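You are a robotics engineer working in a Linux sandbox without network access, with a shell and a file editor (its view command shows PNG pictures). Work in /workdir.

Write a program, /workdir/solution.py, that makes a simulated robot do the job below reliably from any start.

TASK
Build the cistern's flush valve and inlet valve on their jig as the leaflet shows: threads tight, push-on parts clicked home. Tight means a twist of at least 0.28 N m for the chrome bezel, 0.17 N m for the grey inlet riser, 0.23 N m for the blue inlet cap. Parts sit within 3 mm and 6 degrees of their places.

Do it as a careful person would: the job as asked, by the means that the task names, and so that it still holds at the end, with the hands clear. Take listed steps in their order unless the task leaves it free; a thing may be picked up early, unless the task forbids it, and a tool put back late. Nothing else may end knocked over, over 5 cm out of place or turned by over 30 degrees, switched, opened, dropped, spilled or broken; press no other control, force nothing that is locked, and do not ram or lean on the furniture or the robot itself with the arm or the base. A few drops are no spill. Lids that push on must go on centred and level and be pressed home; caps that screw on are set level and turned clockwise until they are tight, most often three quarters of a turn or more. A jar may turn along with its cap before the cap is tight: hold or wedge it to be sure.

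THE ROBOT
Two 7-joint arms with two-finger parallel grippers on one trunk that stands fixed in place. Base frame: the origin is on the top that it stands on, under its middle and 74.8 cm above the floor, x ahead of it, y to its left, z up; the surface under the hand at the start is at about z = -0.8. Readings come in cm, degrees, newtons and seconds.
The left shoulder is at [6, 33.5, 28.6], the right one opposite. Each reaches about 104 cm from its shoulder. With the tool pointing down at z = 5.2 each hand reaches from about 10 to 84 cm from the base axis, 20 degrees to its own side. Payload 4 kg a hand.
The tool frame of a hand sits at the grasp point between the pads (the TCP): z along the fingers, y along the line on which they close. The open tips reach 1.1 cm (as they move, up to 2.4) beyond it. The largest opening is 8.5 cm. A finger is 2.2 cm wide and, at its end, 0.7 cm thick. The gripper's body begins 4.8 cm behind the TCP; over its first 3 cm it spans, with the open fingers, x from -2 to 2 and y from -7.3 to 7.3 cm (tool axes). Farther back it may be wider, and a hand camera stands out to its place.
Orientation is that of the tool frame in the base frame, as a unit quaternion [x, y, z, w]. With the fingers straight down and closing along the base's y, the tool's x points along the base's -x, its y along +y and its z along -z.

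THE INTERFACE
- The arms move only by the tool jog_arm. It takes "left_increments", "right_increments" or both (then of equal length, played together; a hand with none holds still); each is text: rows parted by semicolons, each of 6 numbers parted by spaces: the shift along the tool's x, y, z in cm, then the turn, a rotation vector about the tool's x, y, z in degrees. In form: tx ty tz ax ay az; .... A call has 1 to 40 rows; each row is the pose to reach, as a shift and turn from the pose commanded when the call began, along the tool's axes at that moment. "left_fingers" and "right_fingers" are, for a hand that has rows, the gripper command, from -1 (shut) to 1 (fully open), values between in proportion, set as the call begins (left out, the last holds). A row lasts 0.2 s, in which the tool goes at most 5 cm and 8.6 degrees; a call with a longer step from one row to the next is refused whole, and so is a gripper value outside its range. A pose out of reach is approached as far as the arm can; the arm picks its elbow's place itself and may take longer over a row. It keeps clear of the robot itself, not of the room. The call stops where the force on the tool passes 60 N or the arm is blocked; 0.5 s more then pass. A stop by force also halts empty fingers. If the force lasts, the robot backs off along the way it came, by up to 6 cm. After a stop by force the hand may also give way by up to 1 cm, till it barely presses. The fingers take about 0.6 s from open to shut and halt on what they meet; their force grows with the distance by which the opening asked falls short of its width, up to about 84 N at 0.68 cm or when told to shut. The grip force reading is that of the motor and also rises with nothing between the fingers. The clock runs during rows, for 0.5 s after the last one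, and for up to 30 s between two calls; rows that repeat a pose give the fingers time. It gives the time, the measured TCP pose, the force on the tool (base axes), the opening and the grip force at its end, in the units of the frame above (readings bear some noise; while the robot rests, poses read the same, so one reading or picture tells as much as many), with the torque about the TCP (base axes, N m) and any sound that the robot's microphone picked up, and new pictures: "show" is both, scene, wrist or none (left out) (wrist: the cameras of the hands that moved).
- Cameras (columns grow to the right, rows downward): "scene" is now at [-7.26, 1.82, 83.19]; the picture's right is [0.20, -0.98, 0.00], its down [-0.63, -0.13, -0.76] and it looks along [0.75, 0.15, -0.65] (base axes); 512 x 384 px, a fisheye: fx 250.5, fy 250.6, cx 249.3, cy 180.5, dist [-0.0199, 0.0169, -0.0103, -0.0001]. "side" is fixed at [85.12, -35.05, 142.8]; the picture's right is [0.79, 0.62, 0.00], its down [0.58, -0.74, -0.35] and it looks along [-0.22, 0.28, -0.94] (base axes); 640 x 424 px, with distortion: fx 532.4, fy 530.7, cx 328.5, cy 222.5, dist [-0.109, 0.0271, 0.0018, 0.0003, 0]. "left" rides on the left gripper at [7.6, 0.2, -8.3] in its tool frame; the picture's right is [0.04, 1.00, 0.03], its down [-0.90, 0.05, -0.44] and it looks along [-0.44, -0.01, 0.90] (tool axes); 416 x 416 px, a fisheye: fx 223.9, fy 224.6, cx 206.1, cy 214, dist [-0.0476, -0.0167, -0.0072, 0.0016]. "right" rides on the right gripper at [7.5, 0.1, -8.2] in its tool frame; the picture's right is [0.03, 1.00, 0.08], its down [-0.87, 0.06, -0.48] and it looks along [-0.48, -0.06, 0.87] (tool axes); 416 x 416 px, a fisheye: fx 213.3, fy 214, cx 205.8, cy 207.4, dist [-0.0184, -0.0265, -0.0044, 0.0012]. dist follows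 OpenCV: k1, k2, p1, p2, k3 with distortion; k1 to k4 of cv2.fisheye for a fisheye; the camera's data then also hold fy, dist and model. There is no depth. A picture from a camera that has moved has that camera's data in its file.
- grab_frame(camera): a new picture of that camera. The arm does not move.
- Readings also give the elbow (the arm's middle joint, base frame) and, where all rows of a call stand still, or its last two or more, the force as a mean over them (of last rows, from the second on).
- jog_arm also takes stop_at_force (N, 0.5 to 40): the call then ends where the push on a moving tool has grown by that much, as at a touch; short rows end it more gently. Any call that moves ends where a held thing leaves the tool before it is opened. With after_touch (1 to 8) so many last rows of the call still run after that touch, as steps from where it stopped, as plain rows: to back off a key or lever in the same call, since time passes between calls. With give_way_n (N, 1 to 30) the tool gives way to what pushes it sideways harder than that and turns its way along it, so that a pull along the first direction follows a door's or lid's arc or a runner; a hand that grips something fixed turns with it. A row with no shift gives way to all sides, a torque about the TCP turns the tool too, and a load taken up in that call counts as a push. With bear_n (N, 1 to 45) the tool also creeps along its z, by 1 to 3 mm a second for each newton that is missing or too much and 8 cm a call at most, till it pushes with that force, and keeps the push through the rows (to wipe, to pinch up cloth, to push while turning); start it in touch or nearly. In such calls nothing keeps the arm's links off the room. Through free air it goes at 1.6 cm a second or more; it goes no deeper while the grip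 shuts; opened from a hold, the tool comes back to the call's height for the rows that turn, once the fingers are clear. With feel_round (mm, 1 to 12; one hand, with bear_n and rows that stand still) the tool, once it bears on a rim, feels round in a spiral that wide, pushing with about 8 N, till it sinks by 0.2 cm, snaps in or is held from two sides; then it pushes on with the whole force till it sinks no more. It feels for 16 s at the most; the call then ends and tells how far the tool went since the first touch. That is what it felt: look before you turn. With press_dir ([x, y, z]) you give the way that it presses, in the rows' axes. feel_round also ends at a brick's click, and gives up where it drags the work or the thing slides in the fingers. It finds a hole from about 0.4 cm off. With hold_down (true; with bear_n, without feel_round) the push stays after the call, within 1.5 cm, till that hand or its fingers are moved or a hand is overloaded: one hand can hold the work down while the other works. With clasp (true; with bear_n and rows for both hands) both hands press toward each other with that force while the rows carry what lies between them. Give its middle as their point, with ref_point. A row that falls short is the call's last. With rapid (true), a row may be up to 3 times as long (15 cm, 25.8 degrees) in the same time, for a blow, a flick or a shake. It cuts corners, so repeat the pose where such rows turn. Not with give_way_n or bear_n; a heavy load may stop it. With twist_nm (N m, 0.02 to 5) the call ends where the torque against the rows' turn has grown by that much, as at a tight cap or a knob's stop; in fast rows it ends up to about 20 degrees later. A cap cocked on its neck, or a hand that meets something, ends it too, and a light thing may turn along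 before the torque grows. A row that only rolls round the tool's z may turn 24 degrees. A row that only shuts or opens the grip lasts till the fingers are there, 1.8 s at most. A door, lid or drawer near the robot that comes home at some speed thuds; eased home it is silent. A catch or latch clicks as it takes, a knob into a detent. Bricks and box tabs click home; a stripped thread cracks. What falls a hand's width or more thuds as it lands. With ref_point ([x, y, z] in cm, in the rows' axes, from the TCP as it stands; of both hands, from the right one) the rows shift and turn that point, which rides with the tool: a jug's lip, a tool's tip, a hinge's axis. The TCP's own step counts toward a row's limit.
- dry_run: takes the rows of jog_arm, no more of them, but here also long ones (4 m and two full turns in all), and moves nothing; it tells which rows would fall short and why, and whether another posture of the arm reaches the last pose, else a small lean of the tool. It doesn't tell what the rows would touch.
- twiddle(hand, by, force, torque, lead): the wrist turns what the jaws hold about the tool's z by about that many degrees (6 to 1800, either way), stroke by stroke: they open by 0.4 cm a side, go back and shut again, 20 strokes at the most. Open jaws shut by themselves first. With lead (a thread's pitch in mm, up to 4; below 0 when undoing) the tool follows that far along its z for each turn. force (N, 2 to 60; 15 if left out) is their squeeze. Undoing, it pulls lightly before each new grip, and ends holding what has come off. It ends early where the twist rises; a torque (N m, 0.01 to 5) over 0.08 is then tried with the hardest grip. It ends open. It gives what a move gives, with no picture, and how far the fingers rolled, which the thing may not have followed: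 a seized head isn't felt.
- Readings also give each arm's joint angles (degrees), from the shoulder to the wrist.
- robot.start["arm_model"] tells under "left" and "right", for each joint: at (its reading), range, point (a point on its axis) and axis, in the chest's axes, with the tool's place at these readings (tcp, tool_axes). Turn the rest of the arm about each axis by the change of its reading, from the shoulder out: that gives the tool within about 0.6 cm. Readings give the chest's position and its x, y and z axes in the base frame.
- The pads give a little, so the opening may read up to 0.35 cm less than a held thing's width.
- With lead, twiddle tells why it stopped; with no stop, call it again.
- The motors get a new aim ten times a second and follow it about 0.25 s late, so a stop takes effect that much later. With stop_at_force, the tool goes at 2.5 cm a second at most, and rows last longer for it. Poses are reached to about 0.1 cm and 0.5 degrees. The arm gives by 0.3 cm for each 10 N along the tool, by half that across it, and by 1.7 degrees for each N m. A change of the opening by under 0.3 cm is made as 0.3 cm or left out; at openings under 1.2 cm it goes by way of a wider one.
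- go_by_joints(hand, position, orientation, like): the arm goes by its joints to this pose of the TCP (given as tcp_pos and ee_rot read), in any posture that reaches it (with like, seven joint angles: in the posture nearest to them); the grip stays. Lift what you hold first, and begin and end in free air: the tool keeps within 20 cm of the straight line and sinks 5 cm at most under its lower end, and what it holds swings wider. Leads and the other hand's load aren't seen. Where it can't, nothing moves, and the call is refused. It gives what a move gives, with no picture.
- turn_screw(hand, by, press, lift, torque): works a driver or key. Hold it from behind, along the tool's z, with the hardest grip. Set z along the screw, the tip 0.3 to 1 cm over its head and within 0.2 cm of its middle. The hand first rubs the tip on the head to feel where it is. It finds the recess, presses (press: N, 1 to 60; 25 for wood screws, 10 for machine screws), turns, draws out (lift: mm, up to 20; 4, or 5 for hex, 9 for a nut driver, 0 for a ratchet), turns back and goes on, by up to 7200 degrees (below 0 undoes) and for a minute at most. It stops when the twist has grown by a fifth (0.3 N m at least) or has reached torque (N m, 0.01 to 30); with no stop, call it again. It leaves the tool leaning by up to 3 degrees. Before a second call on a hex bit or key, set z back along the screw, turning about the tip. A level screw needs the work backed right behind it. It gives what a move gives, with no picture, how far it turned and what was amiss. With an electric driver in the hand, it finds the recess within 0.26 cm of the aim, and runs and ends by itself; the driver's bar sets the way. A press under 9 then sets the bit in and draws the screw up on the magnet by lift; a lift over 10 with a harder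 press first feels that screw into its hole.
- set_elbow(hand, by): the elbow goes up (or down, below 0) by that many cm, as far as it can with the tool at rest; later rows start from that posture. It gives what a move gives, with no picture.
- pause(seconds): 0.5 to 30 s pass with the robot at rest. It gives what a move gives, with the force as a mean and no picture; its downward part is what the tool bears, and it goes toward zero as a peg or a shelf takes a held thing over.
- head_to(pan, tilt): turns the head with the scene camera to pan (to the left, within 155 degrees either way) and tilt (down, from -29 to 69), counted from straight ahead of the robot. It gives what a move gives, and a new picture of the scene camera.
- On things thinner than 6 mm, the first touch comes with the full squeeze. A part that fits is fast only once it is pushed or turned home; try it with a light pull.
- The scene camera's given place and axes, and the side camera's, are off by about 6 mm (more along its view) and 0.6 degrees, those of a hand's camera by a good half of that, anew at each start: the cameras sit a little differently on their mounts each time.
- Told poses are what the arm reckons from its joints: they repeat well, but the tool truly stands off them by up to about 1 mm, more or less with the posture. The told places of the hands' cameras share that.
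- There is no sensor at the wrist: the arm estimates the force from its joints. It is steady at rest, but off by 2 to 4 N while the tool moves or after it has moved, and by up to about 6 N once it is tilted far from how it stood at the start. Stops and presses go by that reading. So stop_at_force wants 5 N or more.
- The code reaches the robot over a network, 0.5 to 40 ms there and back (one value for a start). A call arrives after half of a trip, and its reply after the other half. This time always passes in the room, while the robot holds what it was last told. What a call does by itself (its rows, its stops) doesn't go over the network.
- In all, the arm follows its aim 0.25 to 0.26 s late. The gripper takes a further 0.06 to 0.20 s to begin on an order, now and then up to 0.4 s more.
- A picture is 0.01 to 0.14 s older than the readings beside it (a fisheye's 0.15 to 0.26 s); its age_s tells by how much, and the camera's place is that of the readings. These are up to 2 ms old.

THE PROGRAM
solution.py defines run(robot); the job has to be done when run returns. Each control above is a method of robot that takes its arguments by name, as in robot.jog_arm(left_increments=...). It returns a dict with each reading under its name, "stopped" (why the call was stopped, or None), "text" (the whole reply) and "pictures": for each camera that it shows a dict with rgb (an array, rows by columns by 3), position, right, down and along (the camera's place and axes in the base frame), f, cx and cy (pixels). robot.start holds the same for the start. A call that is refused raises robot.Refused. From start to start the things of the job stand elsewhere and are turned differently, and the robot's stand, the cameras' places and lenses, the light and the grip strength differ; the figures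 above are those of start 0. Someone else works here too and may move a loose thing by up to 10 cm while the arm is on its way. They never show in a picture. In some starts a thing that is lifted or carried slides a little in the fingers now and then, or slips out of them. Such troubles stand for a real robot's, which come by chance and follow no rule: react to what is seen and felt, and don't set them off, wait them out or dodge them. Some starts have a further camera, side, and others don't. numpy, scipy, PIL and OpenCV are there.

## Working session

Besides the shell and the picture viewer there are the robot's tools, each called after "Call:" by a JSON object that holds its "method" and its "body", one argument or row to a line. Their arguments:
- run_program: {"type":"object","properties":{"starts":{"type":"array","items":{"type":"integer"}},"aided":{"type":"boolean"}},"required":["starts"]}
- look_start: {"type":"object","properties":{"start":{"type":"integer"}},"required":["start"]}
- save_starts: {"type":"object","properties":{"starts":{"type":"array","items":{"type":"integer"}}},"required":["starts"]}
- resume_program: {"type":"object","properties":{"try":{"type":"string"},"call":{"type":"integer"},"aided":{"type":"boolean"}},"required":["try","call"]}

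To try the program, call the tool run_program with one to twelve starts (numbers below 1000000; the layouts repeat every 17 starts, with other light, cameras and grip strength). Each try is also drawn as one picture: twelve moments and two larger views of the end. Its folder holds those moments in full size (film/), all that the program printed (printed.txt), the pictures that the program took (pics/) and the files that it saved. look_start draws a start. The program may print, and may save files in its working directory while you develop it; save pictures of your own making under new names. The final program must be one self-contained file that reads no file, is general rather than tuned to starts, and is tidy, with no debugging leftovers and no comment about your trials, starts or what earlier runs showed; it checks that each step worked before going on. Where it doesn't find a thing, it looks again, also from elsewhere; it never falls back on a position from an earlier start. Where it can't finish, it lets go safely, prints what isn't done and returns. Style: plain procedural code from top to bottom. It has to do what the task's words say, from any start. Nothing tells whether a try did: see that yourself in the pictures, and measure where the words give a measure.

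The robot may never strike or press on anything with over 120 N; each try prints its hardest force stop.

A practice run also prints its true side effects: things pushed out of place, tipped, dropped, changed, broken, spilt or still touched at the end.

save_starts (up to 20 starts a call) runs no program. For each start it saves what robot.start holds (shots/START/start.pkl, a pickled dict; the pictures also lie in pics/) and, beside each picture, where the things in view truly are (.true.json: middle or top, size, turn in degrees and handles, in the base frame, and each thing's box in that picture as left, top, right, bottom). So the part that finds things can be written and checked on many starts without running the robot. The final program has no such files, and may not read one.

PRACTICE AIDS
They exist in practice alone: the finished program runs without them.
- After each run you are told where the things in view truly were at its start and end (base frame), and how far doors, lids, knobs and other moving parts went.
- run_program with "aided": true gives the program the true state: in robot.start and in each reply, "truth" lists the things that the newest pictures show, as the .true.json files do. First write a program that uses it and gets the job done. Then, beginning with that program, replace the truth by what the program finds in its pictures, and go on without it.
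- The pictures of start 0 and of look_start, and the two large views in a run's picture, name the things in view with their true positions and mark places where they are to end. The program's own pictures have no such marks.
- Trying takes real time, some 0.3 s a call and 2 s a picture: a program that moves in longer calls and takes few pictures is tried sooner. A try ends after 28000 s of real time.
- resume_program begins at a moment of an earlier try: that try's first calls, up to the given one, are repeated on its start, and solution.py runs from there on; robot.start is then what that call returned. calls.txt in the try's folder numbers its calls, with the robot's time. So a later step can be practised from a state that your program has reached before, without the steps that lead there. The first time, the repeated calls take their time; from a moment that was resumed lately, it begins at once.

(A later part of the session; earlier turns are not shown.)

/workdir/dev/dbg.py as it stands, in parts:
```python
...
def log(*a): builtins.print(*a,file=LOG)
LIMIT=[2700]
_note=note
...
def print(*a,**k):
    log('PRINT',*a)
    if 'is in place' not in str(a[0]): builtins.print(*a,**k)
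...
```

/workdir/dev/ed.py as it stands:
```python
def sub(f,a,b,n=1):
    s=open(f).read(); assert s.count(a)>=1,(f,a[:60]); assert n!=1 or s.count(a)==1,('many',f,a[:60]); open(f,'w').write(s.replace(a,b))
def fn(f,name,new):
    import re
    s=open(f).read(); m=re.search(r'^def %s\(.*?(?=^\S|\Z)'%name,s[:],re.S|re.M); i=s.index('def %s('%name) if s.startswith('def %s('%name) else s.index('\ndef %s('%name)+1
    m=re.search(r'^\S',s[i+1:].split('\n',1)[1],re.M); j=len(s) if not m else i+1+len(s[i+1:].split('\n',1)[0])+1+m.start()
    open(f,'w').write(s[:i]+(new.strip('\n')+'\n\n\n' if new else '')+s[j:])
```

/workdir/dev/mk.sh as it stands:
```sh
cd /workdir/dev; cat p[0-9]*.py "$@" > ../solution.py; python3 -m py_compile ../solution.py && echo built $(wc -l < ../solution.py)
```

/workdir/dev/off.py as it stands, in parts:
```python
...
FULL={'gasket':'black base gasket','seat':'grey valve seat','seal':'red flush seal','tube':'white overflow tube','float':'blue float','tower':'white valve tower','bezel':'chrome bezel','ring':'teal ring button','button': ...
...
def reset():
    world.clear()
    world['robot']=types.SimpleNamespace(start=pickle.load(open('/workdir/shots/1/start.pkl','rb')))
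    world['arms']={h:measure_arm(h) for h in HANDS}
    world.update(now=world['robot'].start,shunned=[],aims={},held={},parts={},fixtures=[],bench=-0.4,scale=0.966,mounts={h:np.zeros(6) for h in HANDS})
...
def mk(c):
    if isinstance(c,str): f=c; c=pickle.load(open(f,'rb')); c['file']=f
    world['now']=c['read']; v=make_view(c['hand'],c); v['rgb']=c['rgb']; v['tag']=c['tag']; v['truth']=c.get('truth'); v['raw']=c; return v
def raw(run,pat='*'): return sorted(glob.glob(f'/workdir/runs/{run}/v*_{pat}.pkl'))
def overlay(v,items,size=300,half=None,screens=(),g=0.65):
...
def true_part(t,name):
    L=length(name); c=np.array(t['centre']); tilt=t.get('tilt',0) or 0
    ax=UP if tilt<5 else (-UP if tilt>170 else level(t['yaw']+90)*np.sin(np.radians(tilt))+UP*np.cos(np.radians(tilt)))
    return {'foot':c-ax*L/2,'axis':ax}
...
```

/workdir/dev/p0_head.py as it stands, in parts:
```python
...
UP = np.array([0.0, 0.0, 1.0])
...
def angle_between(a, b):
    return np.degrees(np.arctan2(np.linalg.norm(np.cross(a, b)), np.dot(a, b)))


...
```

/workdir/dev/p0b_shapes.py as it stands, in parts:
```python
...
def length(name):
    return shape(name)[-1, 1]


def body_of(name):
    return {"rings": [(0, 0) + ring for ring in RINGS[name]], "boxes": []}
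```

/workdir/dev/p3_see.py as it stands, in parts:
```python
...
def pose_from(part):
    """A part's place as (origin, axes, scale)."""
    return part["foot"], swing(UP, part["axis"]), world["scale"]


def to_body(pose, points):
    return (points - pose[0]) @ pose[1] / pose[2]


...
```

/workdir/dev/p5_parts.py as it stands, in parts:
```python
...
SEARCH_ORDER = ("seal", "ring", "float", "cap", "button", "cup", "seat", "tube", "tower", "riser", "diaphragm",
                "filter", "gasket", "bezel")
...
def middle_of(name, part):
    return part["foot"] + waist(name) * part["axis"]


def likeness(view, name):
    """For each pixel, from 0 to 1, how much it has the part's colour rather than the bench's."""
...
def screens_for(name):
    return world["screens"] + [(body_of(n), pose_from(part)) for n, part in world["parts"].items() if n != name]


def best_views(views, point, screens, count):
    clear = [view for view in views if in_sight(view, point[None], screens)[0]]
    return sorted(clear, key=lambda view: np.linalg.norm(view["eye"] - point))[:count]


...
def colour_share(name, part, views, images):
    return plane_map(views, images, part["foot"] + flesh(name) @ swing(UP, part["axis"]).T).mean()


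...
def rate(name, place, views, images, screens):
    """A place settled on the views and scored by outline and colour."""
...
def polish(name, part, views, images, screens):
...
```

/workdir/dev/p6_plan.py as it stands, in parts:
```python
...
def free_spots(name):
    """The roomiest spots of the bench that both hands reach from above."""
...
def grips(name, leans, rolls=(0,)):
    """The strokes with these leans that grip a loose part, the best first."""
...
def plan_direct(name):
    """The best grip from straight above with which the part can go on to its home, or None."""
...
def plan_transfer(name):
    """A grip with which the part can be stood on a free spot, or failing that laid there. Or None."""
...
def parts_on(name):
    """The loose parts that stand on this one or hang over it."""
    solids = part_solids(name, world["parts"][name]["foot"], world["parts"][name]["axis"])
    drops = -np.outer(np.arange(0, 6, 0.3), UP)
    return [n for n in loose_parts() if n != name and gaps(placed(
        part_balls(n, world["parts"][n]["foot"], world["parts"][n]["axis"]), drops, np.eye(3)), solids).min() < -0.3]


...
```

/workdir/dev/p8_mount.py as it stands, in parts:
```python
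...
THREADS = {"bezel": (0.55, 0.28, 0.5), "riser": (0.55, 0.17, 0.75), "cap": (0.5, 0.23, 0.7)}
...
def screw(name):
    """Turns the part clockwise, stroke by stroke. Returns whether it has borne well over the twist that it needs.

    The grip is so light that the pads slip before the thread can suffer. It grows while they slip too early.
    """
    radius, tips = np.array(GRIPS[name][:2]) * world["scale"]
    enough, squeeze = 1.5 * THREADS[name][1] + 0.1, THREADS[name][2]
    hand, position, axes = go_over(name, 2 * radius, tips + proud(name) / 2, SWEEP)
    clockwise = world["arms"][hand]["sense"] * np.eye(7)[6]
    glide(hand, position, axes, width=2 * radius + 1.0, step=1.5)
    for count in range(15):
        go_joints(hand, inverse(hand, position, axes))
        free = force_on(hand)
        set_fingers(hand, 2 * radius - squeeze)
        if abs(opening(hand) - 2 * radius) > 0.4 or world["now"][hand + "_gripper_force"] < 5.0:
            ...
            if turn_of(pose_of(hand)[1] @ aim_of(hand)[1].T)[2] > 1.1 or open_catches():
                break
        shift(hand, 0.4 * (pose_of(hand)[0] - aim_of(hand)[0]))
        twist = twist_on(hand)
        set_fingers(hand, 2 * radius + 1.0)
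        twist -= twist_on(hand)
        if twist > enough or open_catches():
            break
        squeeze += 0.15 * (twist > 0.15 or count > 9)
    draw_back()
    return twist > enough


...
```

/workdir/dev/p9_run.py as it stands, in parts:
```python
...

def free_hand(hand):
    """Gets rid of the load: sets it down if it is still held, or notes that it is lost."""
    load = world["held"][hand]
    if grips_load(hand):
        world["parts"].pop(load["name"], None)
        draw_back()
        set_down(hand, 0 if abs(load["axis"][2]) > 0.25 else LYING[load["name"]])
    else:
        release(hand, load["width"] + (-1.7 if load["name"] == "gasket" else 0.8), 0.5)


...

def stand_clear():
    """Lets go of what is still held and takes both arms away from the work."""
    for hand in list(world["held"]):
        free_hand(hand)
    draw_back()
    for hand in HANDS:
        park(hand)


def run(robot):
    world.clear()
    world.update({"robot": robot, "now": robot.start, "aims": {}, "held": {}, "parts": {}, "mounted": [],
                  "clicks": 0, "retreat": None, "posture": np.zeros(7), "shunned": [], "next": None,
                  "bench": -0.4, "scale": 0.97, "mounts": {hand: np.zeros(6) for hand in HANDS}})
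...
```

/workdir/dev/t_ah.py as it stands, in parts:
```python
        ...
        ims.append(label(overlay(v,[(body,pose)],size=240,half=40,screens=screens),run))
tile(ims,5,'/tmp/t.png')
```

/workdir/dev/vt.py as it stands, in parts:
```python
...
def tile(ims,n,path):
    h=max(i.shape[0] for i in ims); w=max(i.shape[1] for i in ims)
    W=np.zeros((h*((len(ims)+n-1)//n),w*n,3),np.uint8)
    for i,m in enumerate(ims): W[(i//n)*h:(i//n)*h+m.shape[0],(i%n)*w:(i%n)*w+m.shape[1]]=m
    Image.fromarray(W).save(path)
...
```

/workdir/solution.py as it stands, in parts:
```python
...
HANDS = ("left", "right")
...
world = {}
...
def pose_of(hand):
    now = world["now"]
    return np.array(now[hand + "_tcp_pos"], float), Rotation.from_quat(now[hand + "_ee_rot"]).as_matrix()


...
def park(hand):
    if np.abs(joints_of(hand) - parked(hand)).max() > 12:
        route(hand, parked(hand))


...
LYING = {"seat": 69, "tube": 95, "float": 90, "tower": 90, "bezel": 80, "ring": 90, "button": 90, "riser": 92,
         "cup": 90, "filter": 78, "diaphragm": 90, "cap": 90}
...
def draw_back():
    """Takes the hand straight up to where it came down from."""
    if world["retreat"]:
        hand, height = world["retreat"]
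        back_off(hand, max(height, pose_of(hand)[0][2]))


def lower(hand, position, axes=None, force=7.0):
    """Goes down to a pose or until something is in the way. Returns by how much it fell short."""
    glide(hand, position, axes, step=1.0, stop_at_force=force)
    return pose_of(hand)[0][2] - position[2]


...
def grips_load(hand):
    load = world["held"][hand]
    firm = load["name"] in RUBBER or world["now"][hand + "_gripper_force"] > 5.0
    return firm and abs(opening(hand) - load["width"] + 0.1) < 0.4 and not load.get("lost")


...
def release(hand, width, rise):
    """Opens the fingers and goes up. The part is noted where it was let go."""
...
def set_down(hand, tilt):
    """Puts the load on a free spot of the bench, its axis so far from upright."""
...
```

```bash
cd /workdir/dev; export OMP_NUM_THREADS=1 OPENBLAS_NUM_THREADS=1; python3 - <<'EOF'
from ed import *
sub('p8_mount.py','1.5 * THREADS[name][1] + 0.1,','2 * THREADS[name][1] + 0.05,')
sub('p8_mount.py','squeeze += 0.15 * (twist > 0.15 or count > 9)','squeeze += 0.25 * (twist > 0.15 or count > 9)')
fn('p9_run.py','stand_clear','''def stand_clear():
    """Lets go of what is still held, on a free spot or else on what is under it, and takes both arms away."""
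    for hand in list(world["held"]):
        try:
            free_hand(hand)
        except Trouble:
            if grips_load(hand):
                lower(hand, np.r_[pose_of(hand)[0][:2], world["bench"]])
            let_go(hand)
    draw_back()
    for hand in HANDS:
        park(hand)
''')
fn('p9_run.py','free_hand','''def let_go(hand):
    load = world["held"][hand]
    release(hand, load["width"] + (-1.7 if load["name"] == "gasket" else 0.8), 0.5)


def free_hand(hand):
    """Gets rid of the load: sets it down if it is still held, or notes that it is lost."""
    load = world["held"][hand]
    if grips_load(hand):
        world["parts"].pop(load["name"], None)
        draw_back()
        set_down(hand, 0 if abs(load["axis"][2]) > 0.25 else LYING[load["name"]])
    else:
        let_go(hand)
''')
sub('dbg.py','LIMIT=[2700]','LIMIT=[3200]')
EOF
sh mk.sh dbg.py; python3 -c "import ast;ast.parse(open('/workdir/solution.py').read())"; python3 -m pyflakes ../solution.py 2>/dev/null | head; du -sh ../runs; df -h /workdir | tail -1
```

```text
built 2027
2.0G	../runs
/dev/vda        252G  3.6G   78G   5% /
```

Call:
{"method": "run_program", "body": {
  "starts": [170,172,173,176,178,179,180,181,182,183,185,186],
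  "aided": true
}}

```text
start 170: the program ran to its end; ended at 1373 s after 923 calls; force stops 0; side effects: none; picture: runs/032_start170/film.png
truly, at the start (base frame, cm): black base gasket middle [36.0, -11.6, -0.5]; red flush seal middle [46.4, 11.6, -0.5]; white overflow tube middle [37.0, 3.8, 4.2], turned -126.0 degrees; blue float middle [20.7, -8.1, 0.9], turned 81.0 degrees; green centre button middle [64.2, 12.1, 0.1], turned -93.0 degrees; black float cup middle [69.5, 12.6, 1.1], turned -51.0 degrees; yellow inlet filter middle [62.4, -7.1, 0.8], turned 159.0 degrees; orange diaphragm middle [76.2, -6.3, -0.4], turned 134.0 degrees; grey valve seat middle [47.5, -6.6, 1.3], turned -80.0 degrees; white valve tower middle [15.6, 8.8, 2.0], turned 21.0 degrees; chrome bezel middle [96.5, 20.6, 0.2], turned 35.0 degrees; teal ring button middle [52.8, -14.4, -0.1], turned -126.0 degrees; grey inlet riser middle [79.1, 17.9, 7.5], turned 4.0 degrees; blue inlet cap middle [77.9, 4.1, 0.8], turned 86.0 degrees; leaflet middle [59.6, 33.1, 12.4], turned 10.0 degrees
truly, at the end (base frame, cm): black base gasket middle [53.4, 5.6, 2.8]; red flush seal middle [53.5, 5.5, 4.5]; white overflow tube middle [53.5, 5.6, 8.4], turned -160.0 degrees; blue float middle [53.5, 5.6, 7.0], turned 38.0 degrees; green centre button middle [64.2, 12.1, 0.1], turned -93.0 degrees; black float cup middle [26.0, -11.1, 1.1], turned -102.0 degrees; yellow inlet filter middle [44.1, -15.0, 0.8], turned 154.0 degrees; orange diaphragm middle [34.2, -20.9, -0.4], turned -80.0 degrees; grey valve seat middle [53.5, 5.6, 2.6], turned -41.0 degrees; white valve tower middle [53.5, 5.5, 9.8], turned -97.0 degrees; chrome bezel middle [53.5, 5.5, 15.3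], turned 56.0 degrees; teal ring button middle [53.5, 5.5, 16.6], turned -101.0 degrees; grey inlet riser middle [35.1, -0.1, 5.6], turned 29.0 degrees; blue inlet cap middle [18.1, 1.1, 0.8], turned 151.0 degrees
At the float: the fingers do not hold the float.
At the button: no hand can get at the button.
At the button: no hand can get at the button.
At the button: no hand can get at the button.
At the button: no hand can get at the button.
At the button: no hand can get at the button.
At the button: no hand can get at the button.
At the button: no hand can get at the button.
At the button: no hand can get at the button.
Stopped: no way was found to deal with the button. Not done: button, riser, cup, filter, diaphragm, cap.

start 172: the program ran to its end; ended at 888 s after 466 calls; force stops 0; side effects: none; picture: runs/032_start172/film.png
truly, at the start (base frame, cm): black base gasket middle [56.8, 12.3, -0.2]; red flush seal middle [72.2, 18.2, -0.2]; white overflow tube middle [40.6, -8.2, 4.6], turned -113.0 degrees; blue float middle [76.2, -16.0, 1.2], turned 132.0 degrees; green centre button middle [45.6, 0.4, 2.7], turned -165.0 degrees; black float cup middle [57.4, -11.6, 1.4], turned -170.0 degrees; yellow inlet filter middle [35.8, 3.3, 1.0], turned -97.0 degrees; orange diaphragm middle [30.3, -3.1, -0.1], turned 90.0 degrees; grey valve seat middle [45.8, 13.9, 1.6], turned 9.0 degrees; white valve tower middle [73.0, 27.0, 2.3], turned 148.0 degrees; chrome bezel middle [85.0, -3.2, 0.5], turned -59.0 degrees; teal ring button middle [34.4, 22.4, 0.2], turned -13.0 degrees; grey inlet riser middle [27.4, -13.5, 7.9], turned -176.0 degrees; blue inlet cap middle [18.1, 20.4, 1.0], turned -69.0 degrees; leaflet middle [42.8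, -30.9, 12.7], turned -176.0 degrees
truly, at the end (base frame, cm): black base gasket middle [56.8, 12.3, -0.2]; red flush seal middle [18.1, 0.0, -0.2]; white overflow tube middle [40.6, -8.2, 4.6], turned -113.0 degrees; blue float middle [76.2, -16.0, 1.2], turned 132.0 degrees; green centre button middle [26.1, 10.1, 1.9], turned -168.0 degrees; black float cup middle [57.4, -11.6, 1.4], turned -170.0 degrees; yellow inlet filter middle [35.8, 3.3, 1.0], turned -97.0 degrees; orange diaphragm middle [30.3, -3.1, -0.1], turned 90.0 degrees; grey valve seat middle [44.0, 15.0, 1.6], turned 140.0 degrees; white valve tower middle [73.0, 27.0, 2.3], turned 148.0 degrees; chrome bezel middle [85.0, -3.2, 0.5], turned -59.0 degrees; teal ring button middle [34.4, 22.4, 0.2], turned -13.0 degrees; grey inlet riser middle [27.4, -13.5, 7.9], turned -176.0 degrees; blue inlet cap middle [18.1, 20.4, 1.0], turned -69.0 degrees
At the gasket: the fingers do not hold the seat.
Stopped: no way was found to deal with the gasket. Not done: gasket, seat, seal, tube, float, tower, bezel, ring, button, riser, cup, filter, diaphragm, cap.

start 173: the program ran to its end; ended at 1637 s after 1159 calls; force stops 0; side effects: none; picture: runs/032_start173/film.png
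truly, at the start (base frame, cm): black base gasket middle [17.8, -11.6, 0.1]; red flush seal middle [45.9, -4.0, 0.1]; white overflow tube middle [25.3, -14.4, 4.8], turned -117.0 degrees; blue float middle [58.7, 18.3, 1.5], turned 134.0 degrees; green centre button middle [30.0, -9.8, 2.9], turned 168.0 degrees; black float cup middle [23.6, 31.7, 1.7], turned -77.0 degrees; yellow inlet filter middle [53.5, -32.0, 1.3], turned -53.0 degrees; orange diaphragm middle [23.0, -16.4, 0.1], turned 75.0 degrees; grey valve seat middle [20.0, -1.5, 1.9], turned -162.0 degrees; white valve tower middle [43.0, 37.1, 2.6], turned -46.0 degrees; chrome bezel middle [25.2, 4.9, 0.8], turned -18.0 degrees; teal ring button middle [13.2, 8.8, 0.4], turned 30.0 degrees; grey inlet riser middle [44.3, -29.3, 8.2], turned -90.0 degrees; blue inlet cap middle [47.1, -45.8, 1.3], turned 73.0 degrees; leaflet middle [59.7, -7.6, 12.2], turned -95.0 degrees
truly, at the end (base frame, cm): black base gasket middle [33.7, -2.8, 3.4]; red flush seal middle [33.7, -2.7, 5.1]; white overflow tube middle [33.7, -2.9, 9.1], turned -53.0 degrees; blue float middle [33.8, -2.9, 7.7], turned 29.0 degrees; green centre button middle [33.7, -2.7, 16.6], turned 102.0 degrees; black float cup middle [33.8, -12.2, 10.0], turned 154.0 degrees; yellow inlet filter middle [33.7, -12.2, 14.6], turned -94.0 degrees; orange diaphragm middle [33.7, -12.2, 16.1], turned 101.0 degrees; grey valve seat middle [33.7, -2.8, 3.2], turned -127.0 degrees; white valve tower middle [33.7, -2.7, 10.5], turned -17.0 degrees; chrome bezel middle [33.7, -2.7, 16.2], turned -178.0 degrees; teal ring button middle [33.7, -2.7, 17.4], turned -3.0 degrees; grey inlet riser middle [33.8, -12.2, 8.2], turned 90.0 degrees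; blue inlet cap middle [33.8, -12.2, 15.3], turned 6.0 degrees

start 176: the program ran to its end; ended at 1633 s after 1167 calls; force stops 0; side effects: none; picture: runs/032_start176/film.png
truly, at the start (base frame, cm): black base gasket middle [30.5, -24.6, 0.1]; red flush seal middle [48.7, -15.7, 0.1]; white overflow tube middle [39.6, 29.1, 4.9], turned 25.0 degrees; blue float middle [31.8, 36.6, 1.5], turned 28.0 degrees; green centre button middle [33.6, 20.6, 0.7], turned -76.0 degrees; black float cup middle [34.5, 3.6, 1.7], turned 63.0 degrees; yellow inlet filter middle [57.6, -39.3, 1.3], turned 114.0 degrees; orange diaphragm middle [16.3, 13.9, 0.1], turned 20.0 degrees; grey valve seat middle [25.3, -15.8, 1.9], turned -73.0 degrees; white valve tower middle [12.3, -7.7, 2.6], turned 125.0 degrees; chrome bezel middle [61.2, -29.2, 0.8], turned -149.0 degrees; teal ring button middle [20.7, 23.8, 0.4], turned 45.0 degrees; grey inlet riser middle [52.6, -28.8, 8.3], turned -75.0 degrees; blue inlet cap middle [44.4, -33.6, 1.3], turned -70.0 degrees; leaflet middle [62.6, -1.8, 12.5], turned -67.0 degrees
truly, at the end (base frame, cm): black base gasket middle [35.6, -5.9, 3.5]; red flush seal middle [35.8, -6.0, 5.2]; white overflow tube middle [35.6, -6.0, 9.2], turned -36.0 degrees; blue float middle [35.5, -6.0, 7.8], turned -47.0 degrees; green centre button middle [35.6, -6.0, 16.8], turned 147.0 degrees; black float cup middle [38.1, -15.1, 10.1], turned -32.0 degrees; yellow inlet filter middle [38.1, -15.1, 14.7], turned -101.0 degrees; orange diaphragm middle [38.1, -15.0, 16.2], turned -8.0 degrees; grey valve seat middle [35.6, -5.9, 3.2], turned -48.0 degrees; white valve tower middle [35.6, -5.9, 10.6], turned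 -83.0 degrees; chrome bezel middle [35.6, -5.9, 16.3], turned 144.0 degrees; teal ring button middle [35.6, -5.9, 17.6], turned 8.0 degrees; grey inlet riser middle [38.1, -15.1, 8.3], turned 134.0 degrees; blue inlet cap middle [38.1, -15.1, 15.5], turned -142.0 degrees
At the diaphragm: the diaphragm slipped out of the fingers.

start 178: the program ran to its end; ended at 1725 s after 1228 calls; force stops 0; side effects: none; picture: runs/032_start178/film.png
truly, at the start (base frame, cm): black base gasket middle [55.9, -11.6, -0.1]; red flush seal middle [43.3, -14.5, -0.1]; white overflow tube middle [14.5, -10.5, 4.5], turned 115.0 degrees; blue float middle [27.8, 16.9, 1.2], turned -158.0 degrees; green centre button middle [59.0, 9.8, 1.9], turned -89.0 degrees; black float cup middle [65.3, 14.0, 1.4], turned -139.0 degrees; yellow inlet filter middle [78.2, -3.3, 1.1], turned -149.0 degrees; orange diaphragm middle [81.2, -7.9, -0.1], turned -127.0 degrees; grey valve seat middle [62.9, -8.6, 1.6], turned -167.0 degrees; white valve tower middle [21.4, -14.1, 2.3], turned 163.0 degrees; chrome bezel middle [11.8, -3.0, 0.5], turned 50.0 degrees; teal ring button middle [73.0, -4.8, 0.2], turned -135.0 degrees; grey inlet riser middle [80.2, 11.4, 7.7], turned -1.0 degrees; blue inlet cap middle [70.4, 6.1, 1.1], turned 7.0 degrees; leaflet middle [57.5, 29.7, 13.7], turned 0.0 degrees
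truly, at the end (base frame, cm): black base gasket middle [53.7, 1.1, 3.1]; red flush seal middle [53.8, 1.1, 4.8]; white overflow tube middle [53.8, 1.1, 8.6], turned 127.0 degrees; blue float middle [53.8, 1.1, 7.2], turned 131.0 degrees; green centre button middle [53.7, 1.1, 15.9], turned -115.0 degrees; black float cup middle [62.8, 1.1, 9.4], turned -100.0 degrees; yellow inlet filter middle [62.7, 1.1, 13.9], turned 175.0 degrees; orange diaphragm middle [62.8, 1.1, 15.3], turned 157.0 degrees; grey valve seat middle [53.7, 1.1, 2.9], turned 157.0 degrees; white valve tower middle [53.7, 1.1, 9.9], turned 57.0 degrees; chrome bezel middle [53.7, 1.1, 15.4], turned -8.0 degrees; teal ring button middle [53.7, 1.1, 16.6], turned 130.0 degrees; grey inlet riser middle [62.7, 1.0, 7.7], turned -110.0 degrees; blue inlet cap middle [62.7, 1.0, 14.6], turned -166.0 degrees
At the tower: the tower is not where it was.

start 179: the program ran to its end; ended at 2126 s after 1464 calls; force stops 0; side effects: none; picture: runs/032_start179/film.png
truly, at the start (base frame, cm): black base gasket middle [42.8, -1.5, -0.1]; red flush seal middle [41.7, 5.8, -0.1]; white overflow tube middle [37.3, -12.0, 5.2], turned -125.0 degrees; blue float middle [53.3, 28.8, 1.2], turned -18.0 degrees; green centre button middle [50.1, -7.8, 1.9], turned -56.0 degrees; black float cup middle [18.7, -5.2, 1.4], turned 19.0 degrees; yellow inlet filter middle [26.8, -30.3, 1.1], turned -153.0 degrees; orange diaphragm middle [21.2, -22.3, -0.1], turned -15.0 degrees; grey valve seat middle [23.4, 5.0, 1.6], turned 13.0 degrees; white valve tower middle [22.2, 30.7, 2.3], turned -128.0 degrees; chrome bezel middle [39.4, 16.2, 0.5], turned 146.0 degrees; teal ring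 button middle [32.2, -22.3, 0.2], turned -166.0 degrees; grey inlet riser middle [42.9, -27.8, 7.7], turned -94.0 degrees; blue inlet cap middle [25.9, -10.9, 1.1], turned -148.0 degrees; leaflet middle [63.5, -10.8, 12.2], turned -92.0 degrees
truly, at the end (base frame, cm): black base gasket middle [34.4, -0.6, 3.1]; red flush seal middle [34.5, -0.7, 4.7]; white overflow tube middle [34.5, -0.6, 8.6], turned -144.0 degrees; blue float middle [34.5, -0.6, 7.2], turned -83.0 degrees; green centre button middle [34.4, -0.7, 15.8], turned -55.0 degrees; black float cup middle [33.8, -9.6, 9.4], turned 29.0 degrees; yellow inlet filter middle [33.7, -9.6, 13.8], turned 50.0 degrees; orange diaphragm middle [33.7, -9.6, 15.3], turned 148.0 degrees; grey valve seat middle [34.4, -0.6, 2.8], turned 4.0 degrees; white valve tower middle [34.4, -0.6, 9.9], turned 91.0 degrees; chrome bezel middle [34.4, -0.6, 15.4], turned -38.0 degrees; teal ring button middle [34.4, -0.6, 16.6], turned -151.0 degrees; grey inlet riser middle [33.7, -9.7, 7.7], turned -120.0 degrees; blue inlet cap middle [33.7, -9.7, 14.6], turned -112.0 degrees
At the riser: it is not tight yet.

start 180: the program ran to its end; ended at 1771 s after 1273 calls; force stops 0; side effects: none; picture: runs/032_start180/film.png
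truly, at the start (base frame, cm): black base gasket middle [50.8, 13.3, 0.1]; red flush seal middle [74.4, -24.2, 0.1]; white overflow tube middle [73.2, -2.1, 4.6], turned -117.0 degrees; blue float middle [95.6, -5.5, 1.4], turned -162.0 degrees; green centre button middle [76.2, 20.8, 2.0], turned 68.0 degrees; black float cup middle [49.0, -15.0, 1.6], turned -62.0 degrees; yellow inlet filter middle [24.7, -19.3, 1.3], turned -84.0 degrees; orange diaphragm middle [45.4, 5.4, 0.1], turned -67.0 degrees; grey valve seat middle [32.7, 8.4, 1.8], turned 22.0 degrees; white valve tower middle [82.1, -4.6, 2.4], turned -52.0 degrees; chrome bezel middle [16.7, -26.0, 0.7], turned -96.0 degrees; teal ring button middle [61.0, -8.0, 0.4], turned 43.0 degrees; grey inlet riser middle [24.1, -13.8, 7.7], turned 180.0 degrees; blue inlet cap middle [36.6, -10.9, 1.3], turned 44.0 degrees; leaflet middle [46.2, -31.3, 13.6], turned 180.0 degrees
truly, at the end (base frame, cm): black base gasket middle [50.6, -3.6, 3.2]; red flush seal middle [50.5, -3.5, 4.8]; white overflow tube middle [50.6, -3.5, 8.6], turned -25.0 degrees; blue float middle [50.6, -3.6, 7.3], turned 81.0 degrees; green centre button middle [50.5, -3.5, 15.7], turned -137.0 degrees; black float cup middle [41.8, -3.4, 9.4], turned 17.0 degrees; yellow inlet filter middle [41.7, -3.4, 13.7], turned 162.0 degrees; orange diaphragm middle [41.8, -3.4, 15.1], turned -138.0 degrees; grey valve seat middle [50.6, -3.5, 3.0], turned 7.0 degrees; white valve tower middle [50.6, -3.5, 9.9], turned -25.0 degrees; chrome bezel middle [50.6, -3.5, 15.2], turned 26.0 degrees; teal ring button middle [50.6, -3.5, 16.4], turned 148.0 degrees; grey inlet riser middle [41.7, -3.4, 7.7], turned 174.0 degrees; blue inlet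 cap middle [41.7, -3.4, 14.4], turned -81.0 degrees

start 181: the program ran to its end; ended at 1620 s after 1167 calls; force stops 0; side effects: none; picture: runs/032_start181/film.png
truly, at the start (base frame, cm): black base gasket middle [23.3, -0.5, 0.3]; red flush seal middle [22.0, 10.8, 0.3]; white overflow tube middle [26.2, 13.7, 5.1], turned 81.0 degrees; blue float middle [45.2, -3.6, 1.7], turned -7.0 degrees; green centre button middle [42.6, -16.7, 2.4], turned 177.0 degrees; black float cup middle [21.9, -9.5, 1.9], turned 153.0 degrees; yellow inlet filter middle [36.7, -9.0, 2.3], turned 103.0 degrees; orange diaphragm middle [36.5, -49.0, 0.3], turned 114.0 degrees; grey valve seat middle [14.8, -19.9, 2.1], turned -72.0 degrees; white valve tower middle [22.8, 28.3, 2.8], turned 42.0 degrees; chrome bezel middle [37.4, 25.5, 1.0], turned -140.0 degrees; teal ring button middle [24.3, -24.7, 0.6], turned -50.0 degrees; grey inlet riser middle [40.8, -33.0, 8.5], turned -96.0 degrees; blue inlet cap middle [29.2, -28.6, 1.5], turned 132.0 degrees; leaflet middle [60.0, -11.5, 12.3], turned -89.0 degrees
truly, at the end (base frame, cm): black base gasket middle [33.1, -5.5, 3.7]; red flush seal middle [33.2, -5.4, 5.4]; white overflow tube middle [33.2, -5.4, 9.4], turned 35.0 degrees; blue float middle [33.2, -5.4, 8.0], turned -29.0 degrees; green centre button middle [33.1, -5.5, 17.0], turned -178.0 degrees; black float cup middle [32.2, -15.0, 10.3], turned -127.0 degrees; yellow inlet filter middle [32.2, -15.0, 14.9], turned -171.0 degrees; orange diaphragm middle [32.2, -14.9, 16.4], turned -133.0 degrees; grey valve seat middle [33.2, -5.5, 3.4], turned -82.0 degrees; white valve tower middle [33.1, -5.5, 10.8], turned -102.0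 degrees; chrome bezel middle [33.1, -5.5, 16.5], turned -81.0 degrees; teal ring button middle [33.1, -5.5, 17.8], turned -60.0 degrees; grey inlet riser middle [32.2, -15.0, 8.5], turned 100.0 degrees; blue inlet cap middle [32.2, -15.0, 15.7], turned 137.0 degrees

start 182: the program ran to its end; ended at 1681 s after 1191 calls; force stops 0; side effects: none; picture: runs/032_start182/film.png
truly, at the start (base frame, cm): black base gasket middle [71.4, 30.7, -0.2]; red flush seal middle [98.7, 22.9, -0.2]; white overflow tube middle [52.6, 13.3, 4.3], turned -113.0 degrees; blue float middle [39.0, 9.7, 1.1], turned -65.0 degrees; green centre button middle [68.3, 4.4, 1.8], turned 21.0 degrees; black float cup middle [24.7, 4.1, 1.3], turned 148.0 degrees; yellow inlet filter middle [25.3, -3.4, 1.0], turned -122.0 degrees; orange diaphragm middle [19.5, 23.0, -0.2], turned -111.0 degrees; grey valve seat middle [59.4, 23.3, 1.5], turned -134.0 degrees; white valve tower middle [81.3, 16.2, 2.1], turned -134.0 degrees; chrome bezel middle [53.9, -4.0, 0.4], turned -52.0 degrees; teal ring button middle [84.2, 30.7, 0.1], turned -66.0 degrees; grey inlet riser middle [28.4, -10.4, 7.5], turned -167.0 degrees; blue inlet cap middle [51.3, 25.6, 1.0], turned 60.0 degrees; leaflet middle [60.4, -21.7, 12.4], turned -166.0 degrees
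truly, at the end (base frame, cm): black base gasket middle [51.9, 5.5, 3.0]; red flush seal middle [51.8, 5.6, 4.6]; white overflow tube middle [51.9, 5.6, 8.3], turned -57.0 degrees; green centre button middle [52.0, 5.7, 15.5], turned 70.0 degrees; black float cup middle [43.2, 3.6, 9.2], turned 133.0 degrees; yellow inlet filter middle [43.2, 3.7, 13.6], turned -69.0 degrees; orange diaphragm middle [43.1, 3.7, 15.0], turned -148.0 degrees; grey valve seat middle [51.9, 5.6, 2.7], turned 161.0 degrees; white valve tower middle [51.9, 5.7, 9.7], turned 104.0 degrees; chrome bezel middle [51.9, 5.7, 15.0], turned 21.0 degrees; teal ring button middle [51.9, 5.7, 16.2], turned 130.0 degrees; grey inlet riser middle [43.2, 3.7, 7.5], turned -5.0 degrees; blue inlet cap middle [43.2, 3.7, 14.3], turned 68.0 degrees
At the ring: the ring slipped out of the fingers.

start 183: the program ran to its end; ended at 2016 s after 1396 calls; force stops 0; side effects: none; picture: runs/032_start183/film.png
truly, at the start (base frame, cm): black base gasket middle [57.3, 7.9, 0.0]; red flush seal middle [48.1, 0.0, 0.0]; white overflow tube middle [55.0, -21.7, 4.6], turned -41.0 degrees; blue float middle [2.2, -10.8, 1.3], turned 167.0 degrees; green centre button middle [65.9, 9.9, 2.0], turned 75.0 degrees; black float cup middle [68.6, -35.4, 1.5], turned 172.0 degrees; yellow inlet filter middle [15.7, -9.6, 0.5], turned 166.0 degrees; orange diaphragm middle [28.3, -1.8, 0.1], turned 136.0 degrees; grey valve seat middle [33.7, -22.8, 1.7], turned -102.0 degrees; white valve tower middle [44.3, -21.2, 2.4], turned 161.0 degrees; chrome bezel middle [82.6, -23.4, 0.7], turned -37.0 degrees; teal ring button middle [16.0, -4.7, 0.3], turned -73.0 degrees; grey inlet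 riser middle [18.8, -18.2, 7.8], turned 170.0 degrees; blue inlet cap middle [21.4, -13.7, 1.2], turned 122.0 degrees; leaflet middle [41.3, -40.9, 13.0], turned 168.0 degrees
truly, at the end (base frame, cm): black base gasket middle [46.6, -12.4, 3.2]; white overflow tube middle [46.7, -12.4, 8.6], turned -12.0 degrees; blue float middle [46.6, -12.4, 7.3], turned -157.0 degrees; green centre button middle [46.6, -12.4, 15.8], turned 36.0 degrees; black float cup middle [37.7, -10.9, 9.5], turned 88.0 degrees; yellow inlet filter middle [37.8, -10.8, 13.9], turned 25.0 degrees; orange diaphragm middle [37.8, -10.8, 15.3], turned 162.0 degrees; grey valve seat middle [46.6, -12.4, 3.0], turned -28.0 degrees; white valve tower middle [46.6, -12.4, 10.0], turned 9.0 degrees; chrome bezel middle [46.6, -12.4, 15.4], turned 11.0 degrees; teal ring button middle [46.6, -12.4, 16.6], turned -83.0 degrees; grey inlet riser middle [37.8, -10.8, 7.8], turned -6.0 degrees; blue inlet cap middle [37.8, -10.8, 14.6], turned 8.0 degrees
At the tower: the tower lies otherwise than it seemed.
At the filter: the filter is not where it was.
At the cap: the cap slipped out of the fingers.

start 185: the program ran to its end; ended at 1044 s after 609 calls; force stops 0; side effects: none; picture: runs/032_start185/film.png
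truly, at the start (base frame, cm): black base gasket middle [68.0, 9.5, -0.1]; red flush seal middle [29.8, 6.9, -0.1]; white overflow tube middle [61.4, -2.0, 4.6], turned -5.0 degrees; blue float middle [32.7, -16.0, 1.3], turned -7.0 degrees; green centre button middle [65.5, 8.9, 2.7], turned 129.0 degrees; black float cup middle [50.1, 4.4, 1.5], turned -84.0 degrees; yellow inlet filter middle [36.4, -1.5, 1.9], turned 162.0 degrees; orange diaphragm middle [64.1, -7.6, -0.1], turned 95.0 degrees; grey valve seat middle [35.3, 12.5, 1.7], turned -119.0 degrees; white valve tower middle [85.4, 6.2, 2.4], turned 75.0 degrees; chrome bezel middle [51.3, -13.0, 0.6], turned -88.0 degrees; teal ring button middle [16.1, 3.7, 0.2], turned -108.0 degrees; grey inlet riser middle [20.7, -14.6, 8.0], turned 178.0 degrees; blue inlet cap middle [14.4, -24.2, 1.1], turned -25.0 degrees; leaflet middle [43.4, -31.3, 12.1], turned 180.0 degrees
truly, at the end (base frame, cm): black base gasket middle [47.4, -4.9, 3.3]; red flush seal middle [47.6, -4.9, 4.9]; white overflow tube middle [47.5, -4.9, 8.9], turned -3.0 degrees; blue float middle [47.4, -4.9, 7.5], turned -45.0 degrees; green centre button middle [38.6, 22.6, 0.5], turned 65.0 degrees; black float cup middle [50.1, 4.4, 1.5], turned -84.0 degrees; yellow inlet filter middle [45.5, 7.8, 0.4], turned -158.0 degrees; orange diaphragm middle [63.0, 0.1, -0.1], turned 60.0 degrees; grey valve seat middle [47.4, -4.9, 3.0], turned -120.0 degrees; white valve tower middle [85.4, 6.2, 2.4], turned 75.0 degrees; chrome bezel middle [28.0, 13.2, 0.6], turned -93.0 degrees; teal ring button middle [16.1, 3.7, 0.2], turned -108.0 degrees; grey inlet riser middle [20.7, -14.6, 8.0], turned 178.0 degrees; blue inlet cap middle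 [14.4, -24.2, 1.1], turned -25.0 degrees
At the filter: the filter slipped out of the fingers.
At the gasket: the button slipped out of the fingers.
At the float: the fingers do not hold the float.
At the tower: no hand can get at the tower.
At the tower: no hand can get at the tower.
At the tower: no hand can get at the tower.
At the tower: no hand can get at the tower.
At the tower: no hand can get at the tower.
At the tower: no hand can get at the tower.
At the tower: no hand can get at the tower.
At the tower: no hand can get at the tower.
Stopped: no way was found to deal with the tower. Not done: tower, bezel, ring, button, riser, cup, filter, diaphragm, cap.

start 186: the program ran to its end; ended at 1523 s after 1107 calls; force stops 0; side effects: none; picture: runs/032_start186/film.png
truly, at the start (base frame, cm): black base gasket middle [10.0, -4.0, -0.2]; red flush seal middle [17.0, -13.5, -0.2]; white overflow tube middle [12.2, 17.5, 4.4], turned -32.0 degrees; blue float middle [24.3, -18.0, 1.1], turned -13.0 degrees; green centre button middle [10.8, 6.1, 1.8], turned 0.0 degrees; black float cup middle [-1.1, 17.4, 1.3], turned 90.0 degrees; yellow inlet filter middle [34.9, -25.7, 1.0], turned 53.0 degrees; orange diaphragm middle [39.2, -26.9, -0.2], turned -28.0 degrees; grey valve seat middle [51.8, -5.9, 1.5], turned 55.0 degrees; white valve tower middle [20.5, 1.9, 2.2], turned 49.0 degrees; chrome bezel middle [33.2, 5.6, 0.4], turned -72.0 degrees; teal ring button middle [42.3, -1.7, 0.1], turned -56.0 degrees; grey inlet riser middle [60.7, -16.2, 7.6], turned -38.0 degrees; blue inlet cap middle [31.5, -33.8, 1.0], turned 31.0 degrees; leaflet middle [64.7, 6.3, 11.9], turned -38.0 degrees
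truly, at the end (base frame, cm): black base gasket middle [33.3, -8.4, 3.0]; red flush seal middle [33.4, -8.2, 4.7]; white overflow tube middle [33.3, -8.3, 8.5], turned -34.0 degrees; green centre button middle [33.4, -8.3, 15.8], turned -31.0 degrees; black float cup middle [40.6, -13.9, 9.4], turned -29.0 degrees; yellow inlet filter middle [40.6, -13.9, 13.8], turned 43.0 degrees; orange diaphragm middle [40.6, -14.0, 15.2], turned -30.0 degrees; grey valve seat middle [33.3, -8.3, 2.7], turned 15.0 degrees; white valve tower middle [33.4, -8.3, 9.8], turned 39.0 degrees; chrome bezel middle [33.4, -8.3, 15.3], turned 143.0 degrees; teal ring button middle [33.4, -8.3, 16.5], turned -91.0 degrees; grey inlet riser middle [40.5, -13.9, 7.6], turned -116.0 degrees; blue inlet cap middle [40.5, -13.9, 14.5], turned 141.0 degrees
```

```bash
cd /workdir/dev; export OMP_NUM_THREADS=1 OPENBLAS_NUM_THREADS=1; for s in 170 172 185; do ls ../runs/032_start$s | grep '^v.*pkl' | sed 's/v[0-9]*_//; s/.pkl//' | grep -v "overview-$\|closeups-$" | uniq | tr '\n' ' '; echo; echo; done; cat > t_why.py <<'EOF'
# t_why.py run name [idx]
exec(open('/workdir/dev/off.py').read())
run,name=sys.argv[1:3]
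c=pickle.load(open(raw(run)[int(sys.argv[3]) if len(sys.argv)>3 else -1],'rb')); world.update(c['world']); world['now']=dict(c['read']); world['held']={}; world['shunned']=[]
p=world['parts'][name]; print(name,p,'mid',p['foot']+p['axis']*length(name)/2,'jig-frame',to_body(world['jig'],middle_of(name,p)),'scale %.3f'%world['scale'])
G=grips(name,(0, 15, 25, 35, 45, 55, 65, -15, -25, -35, -45), (0, -15, 15, -30, 30)); print(len(G),'grips')
for g in G[:6]: print(g['hand'],g['position'],g['axes'][:,2],g['load']['axis'],'%.2f'%g['score'])
print('spots',free_spots(name)); print(bool(plan_direct(name)),bool(plan_transfer(name)),parts_on(name))
EOF
python3 t_why.py 032_start170 button; python3 t_why.py 032_start172 gasket; python3 t_why.py 032_start185 tower
```

```text
pick-gasket putin-gasket pick-seat putin-seat goover-seat done-seat pick-seal putin-seal pick-tube putin-tube pick-float closeups-float pick-float putin-float pick-tower setdown-tower pick-tower putin-tower goover-tower done-tower pick-bezel setdown-bezel pick-bezel putin-bezel goover-bezel done-bezel pick-ring putin-ring goover-ring done-ring pick-cup setdown-cup pick-cap setdown-cap pick-riser setdown-riser pick-filter setdown-filter pick-diaphragm setdown-diaphragm closeups-diaphragm 

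pick-seat closeups-seat pick-seal setdown-seal pick-button setdown-button pick-seat setdown-seat pick-seat setdown-seat pick-seat setdown-seat pick-seat setdown-seat pick-seat setdown-seat pick-seat setdown-seat pick-seat setdown-seat pick-seat setdown-seat pick-seat setdown-seat pick-seat setdown-seat pick-seat setdown-seat pick-seat setdown-seat pick-seat setdown-seat pick-seat setdown-seat pick-seat setdown-seat pick-seat setdown-seat pick-seat setdown-seat 

pick-filter closeups-filter overview-filter closeups-filter pick-button closeups-button pick-gasket putin-gasket pick-seat putin-seat goover-seat done-seat pick-seal putin-seal pick-tube putin-tube pick-float closeups-float pick-float putin-float pick-bezel setdown-bezel pick-diaphragm setdown-diaphragm closeups-diaphragm 

button {'foot': array([66.6 , 12.06, -0.02]), 'axis': array([-1.  ,  0.04,  0.  ]), 'score': np.float64(0.5642280478500026)} mid [64.18 12.16 -0.02] jig-frame [6.26 5.69 0.98] scale 0.970
0 grips
spots []
False False []
gasket {'foot': array([56.76, 12.3 , -0.61]), 'axis': array([0., 0., 1.]), 'score': np.float64(0.860086496456932)} mid [56.76 12.3  -0.26] jig-frame [ -9.05 -13.41   0.39] scale 0.992
0 grips
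spots [array([44.  , 15.  ,  0.35]), array([12.  ,  7.  ,  0.35]), array([12.  , -7.  ,  0.35]), array([17.  ,  9.  ,  0.35]), array([26.  ,  3.  ,  0.35])]
False False ['bezel']
tower {'foot': array([ 65.5 , -33.25,   2.32]), 'axis': array([-0.47,  0.89,  0.  ]), 'score': np.float64(0.24995781261584243)} mid [ 62.83 -28.18   2.32] jig-frame [-20.8  23.5   2.9] scale 0.987
0 grips
spots []
False False []
```

```bash
cd /workdir/dev; export OMP_NUM_THREADS=1 OPENBLAS_NUM_THREADS=1; cat >> off.py <<'EOF'
def load_survey(run):
    reset(); fs=raw(run); sv=[f for f in fs if f.endswith('-.pkl')]
    c=pickle.load(open(fs[len(sv)],'rb')); world.update(c['world']); found=dict(world['parts']); world['parts']={}; world['held']={}
    V=[mk(f) for f in sv]; T={}
    for v in V:
        for t in v['truth'] or []: T[t['name']]=t
    return V,T,found
EOF
cat > t_sv.py <<'EOF'
exec(open('/workdir/dev/off.py').read())
for run in sys.argv[1:]:
    V,T,F=load_survey(run); o=[]
    for n in SEARCH_ORDER:
        f=F.get(n); t=T.get(FULL[n])
        ok=f and t and np.linalg.norm(f['foot']+f['axis']*length(n)/2-t['centre'])<.4 and abs(angle_between(f['axis'],UP)-(t.get('tilt') or 0))<15
        o.append('%s%s %d'%('' if ok else '***' if t else '?',n[:3],f.get('score',0)*100 if f else 0))
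    print(run[9:],len(V),' '.join(o))
EOF
python3 t_sv.py $(cd ../runs; ls -d 032_*); cat > /tmp/a.py <<'EOF'
exec(open('/workdir/dev/off.py').read())
ims=[]
for run,name in (('032_start185','tower'),('032_start172','bezel')):
    V,T,F=load_survey(run); world['parts']={n:F[n] for n in SEARCH_ORDER[:SEARCH_ORDER.index(name)]}
    images,screens=[likeness(v,name) for v in V],screens_for(name); tp=true_part(T[FULL[name]],name)
    r=polish(name,rate(name,tp,V,images,screens),V,images,screens); print(r,colour_share(name,r,V,images),'found',F[name])
    near=best_views(V,middle_of(name,r),screens,5)
    ims+=[overlay(v,[(body_of(name),pose_from(r))],size=200,g=1.0) for v in near]
tile(ims,5,'/tmp/t.png')
EOF
python3 /tmp/a.py
```

```text
170 13 sea 86 rin 90 flo 81 cap 86 but 56 cup 78 sea 71 tub 68 tow 68 ris 53 dia 70 fil 54 gas 92 bez 53
172 18 sea 84 rin 86 flo 76 cap 83 but 67 cup 81 sea 70 tub 82 tow 56 ris 56 dia 72 fil 54 gas 86 ***bez 53
173 20 sea 88 rin 82 flo 77 cap 81 but 64 cup 77 sea 69 tub 72 tow 63 ris 51 dia 53 fil 40 gas 83 bez 57
176 20 sea 89 rin 87 flo 84 cap 81 but 46 cup 83 sea 68 tub 67 tow 63 ris 54 dia 69 fil 37 gas 95 bez 49
178 18 sea 83 rin 89 flo 75 cap 83 but 75 cup 84 sea 70 tub 39 tow 62 ris 56 dia 67 fil 50 gas 92 bez 56
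179 20 sea 84 rin 94 flo 77 cap 84 but 64 cup 77 sea 64 tub 71 tow 59 ris 56 dia 71 fil 54 gas 89 bez 54
180 18 sea 66 rin 93 flo 74 cap 81 but 61 cup 80 sea 80 tub 69 tow 56 ris 58 dia 69 fil 32 gas 79 bez 54
181 20 sea 80 rin 90 flo 82 cap 83 but 75 cup 75 sea 68 tub 66 tow 62 ris 58 dia 48 fil 64 gas 91 bez 53
182 18 sea 67 rin 75 flo 78 cap 76 but 66 cup 81 sea 64 tub 79 tow 70 ris 60 dia 50 fil 48 gas 82 bez 67
183 18 sea 87 rin 85 flo 77 cap 80 but 63 cup 72 sea 77 tub 78 ***tow 64 ris 56 dia 68 ***fil 27 gas 69 bez 52
185 18 sea 89 rin 87 flo 83 cap 79 but 57 cup 74 sea 71 tub 77 ***tow 24 ris 58 dia 69 fil 55 gas 78 bez 63
186 18 sea 83 rin 94 flo 83 cap 78 but 66 cup 78 sea 73 tub 64 tow 64 ris 57 dia 68 fil 52 gas 68 bez 63
{'foot': array([93.52,  3.5 ,  2.4 ]), 'axis': array([-0.95,  0.33,  0.  ]), 'score': np.float64(0.1673985216577622)} 0.6235431 found {'foot': array([ 65.5 , -33.25,   2.32]), 'axis': array([-0.47,  0.89,  0.  ]), 'score': np.float64(0.24995781261584243)}
{'foot': array([84.91, -3.13, -0.61]), 'axis': array([0., 0., 1.]), 'score': np.float64(0.5159151476494475)} 0.6905157 found {'foot': array([56.01, 11.73, -0.66]), 'axis': array([0., 0., 1.]), 'score': np.float64(0.5363569602329494)}
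```

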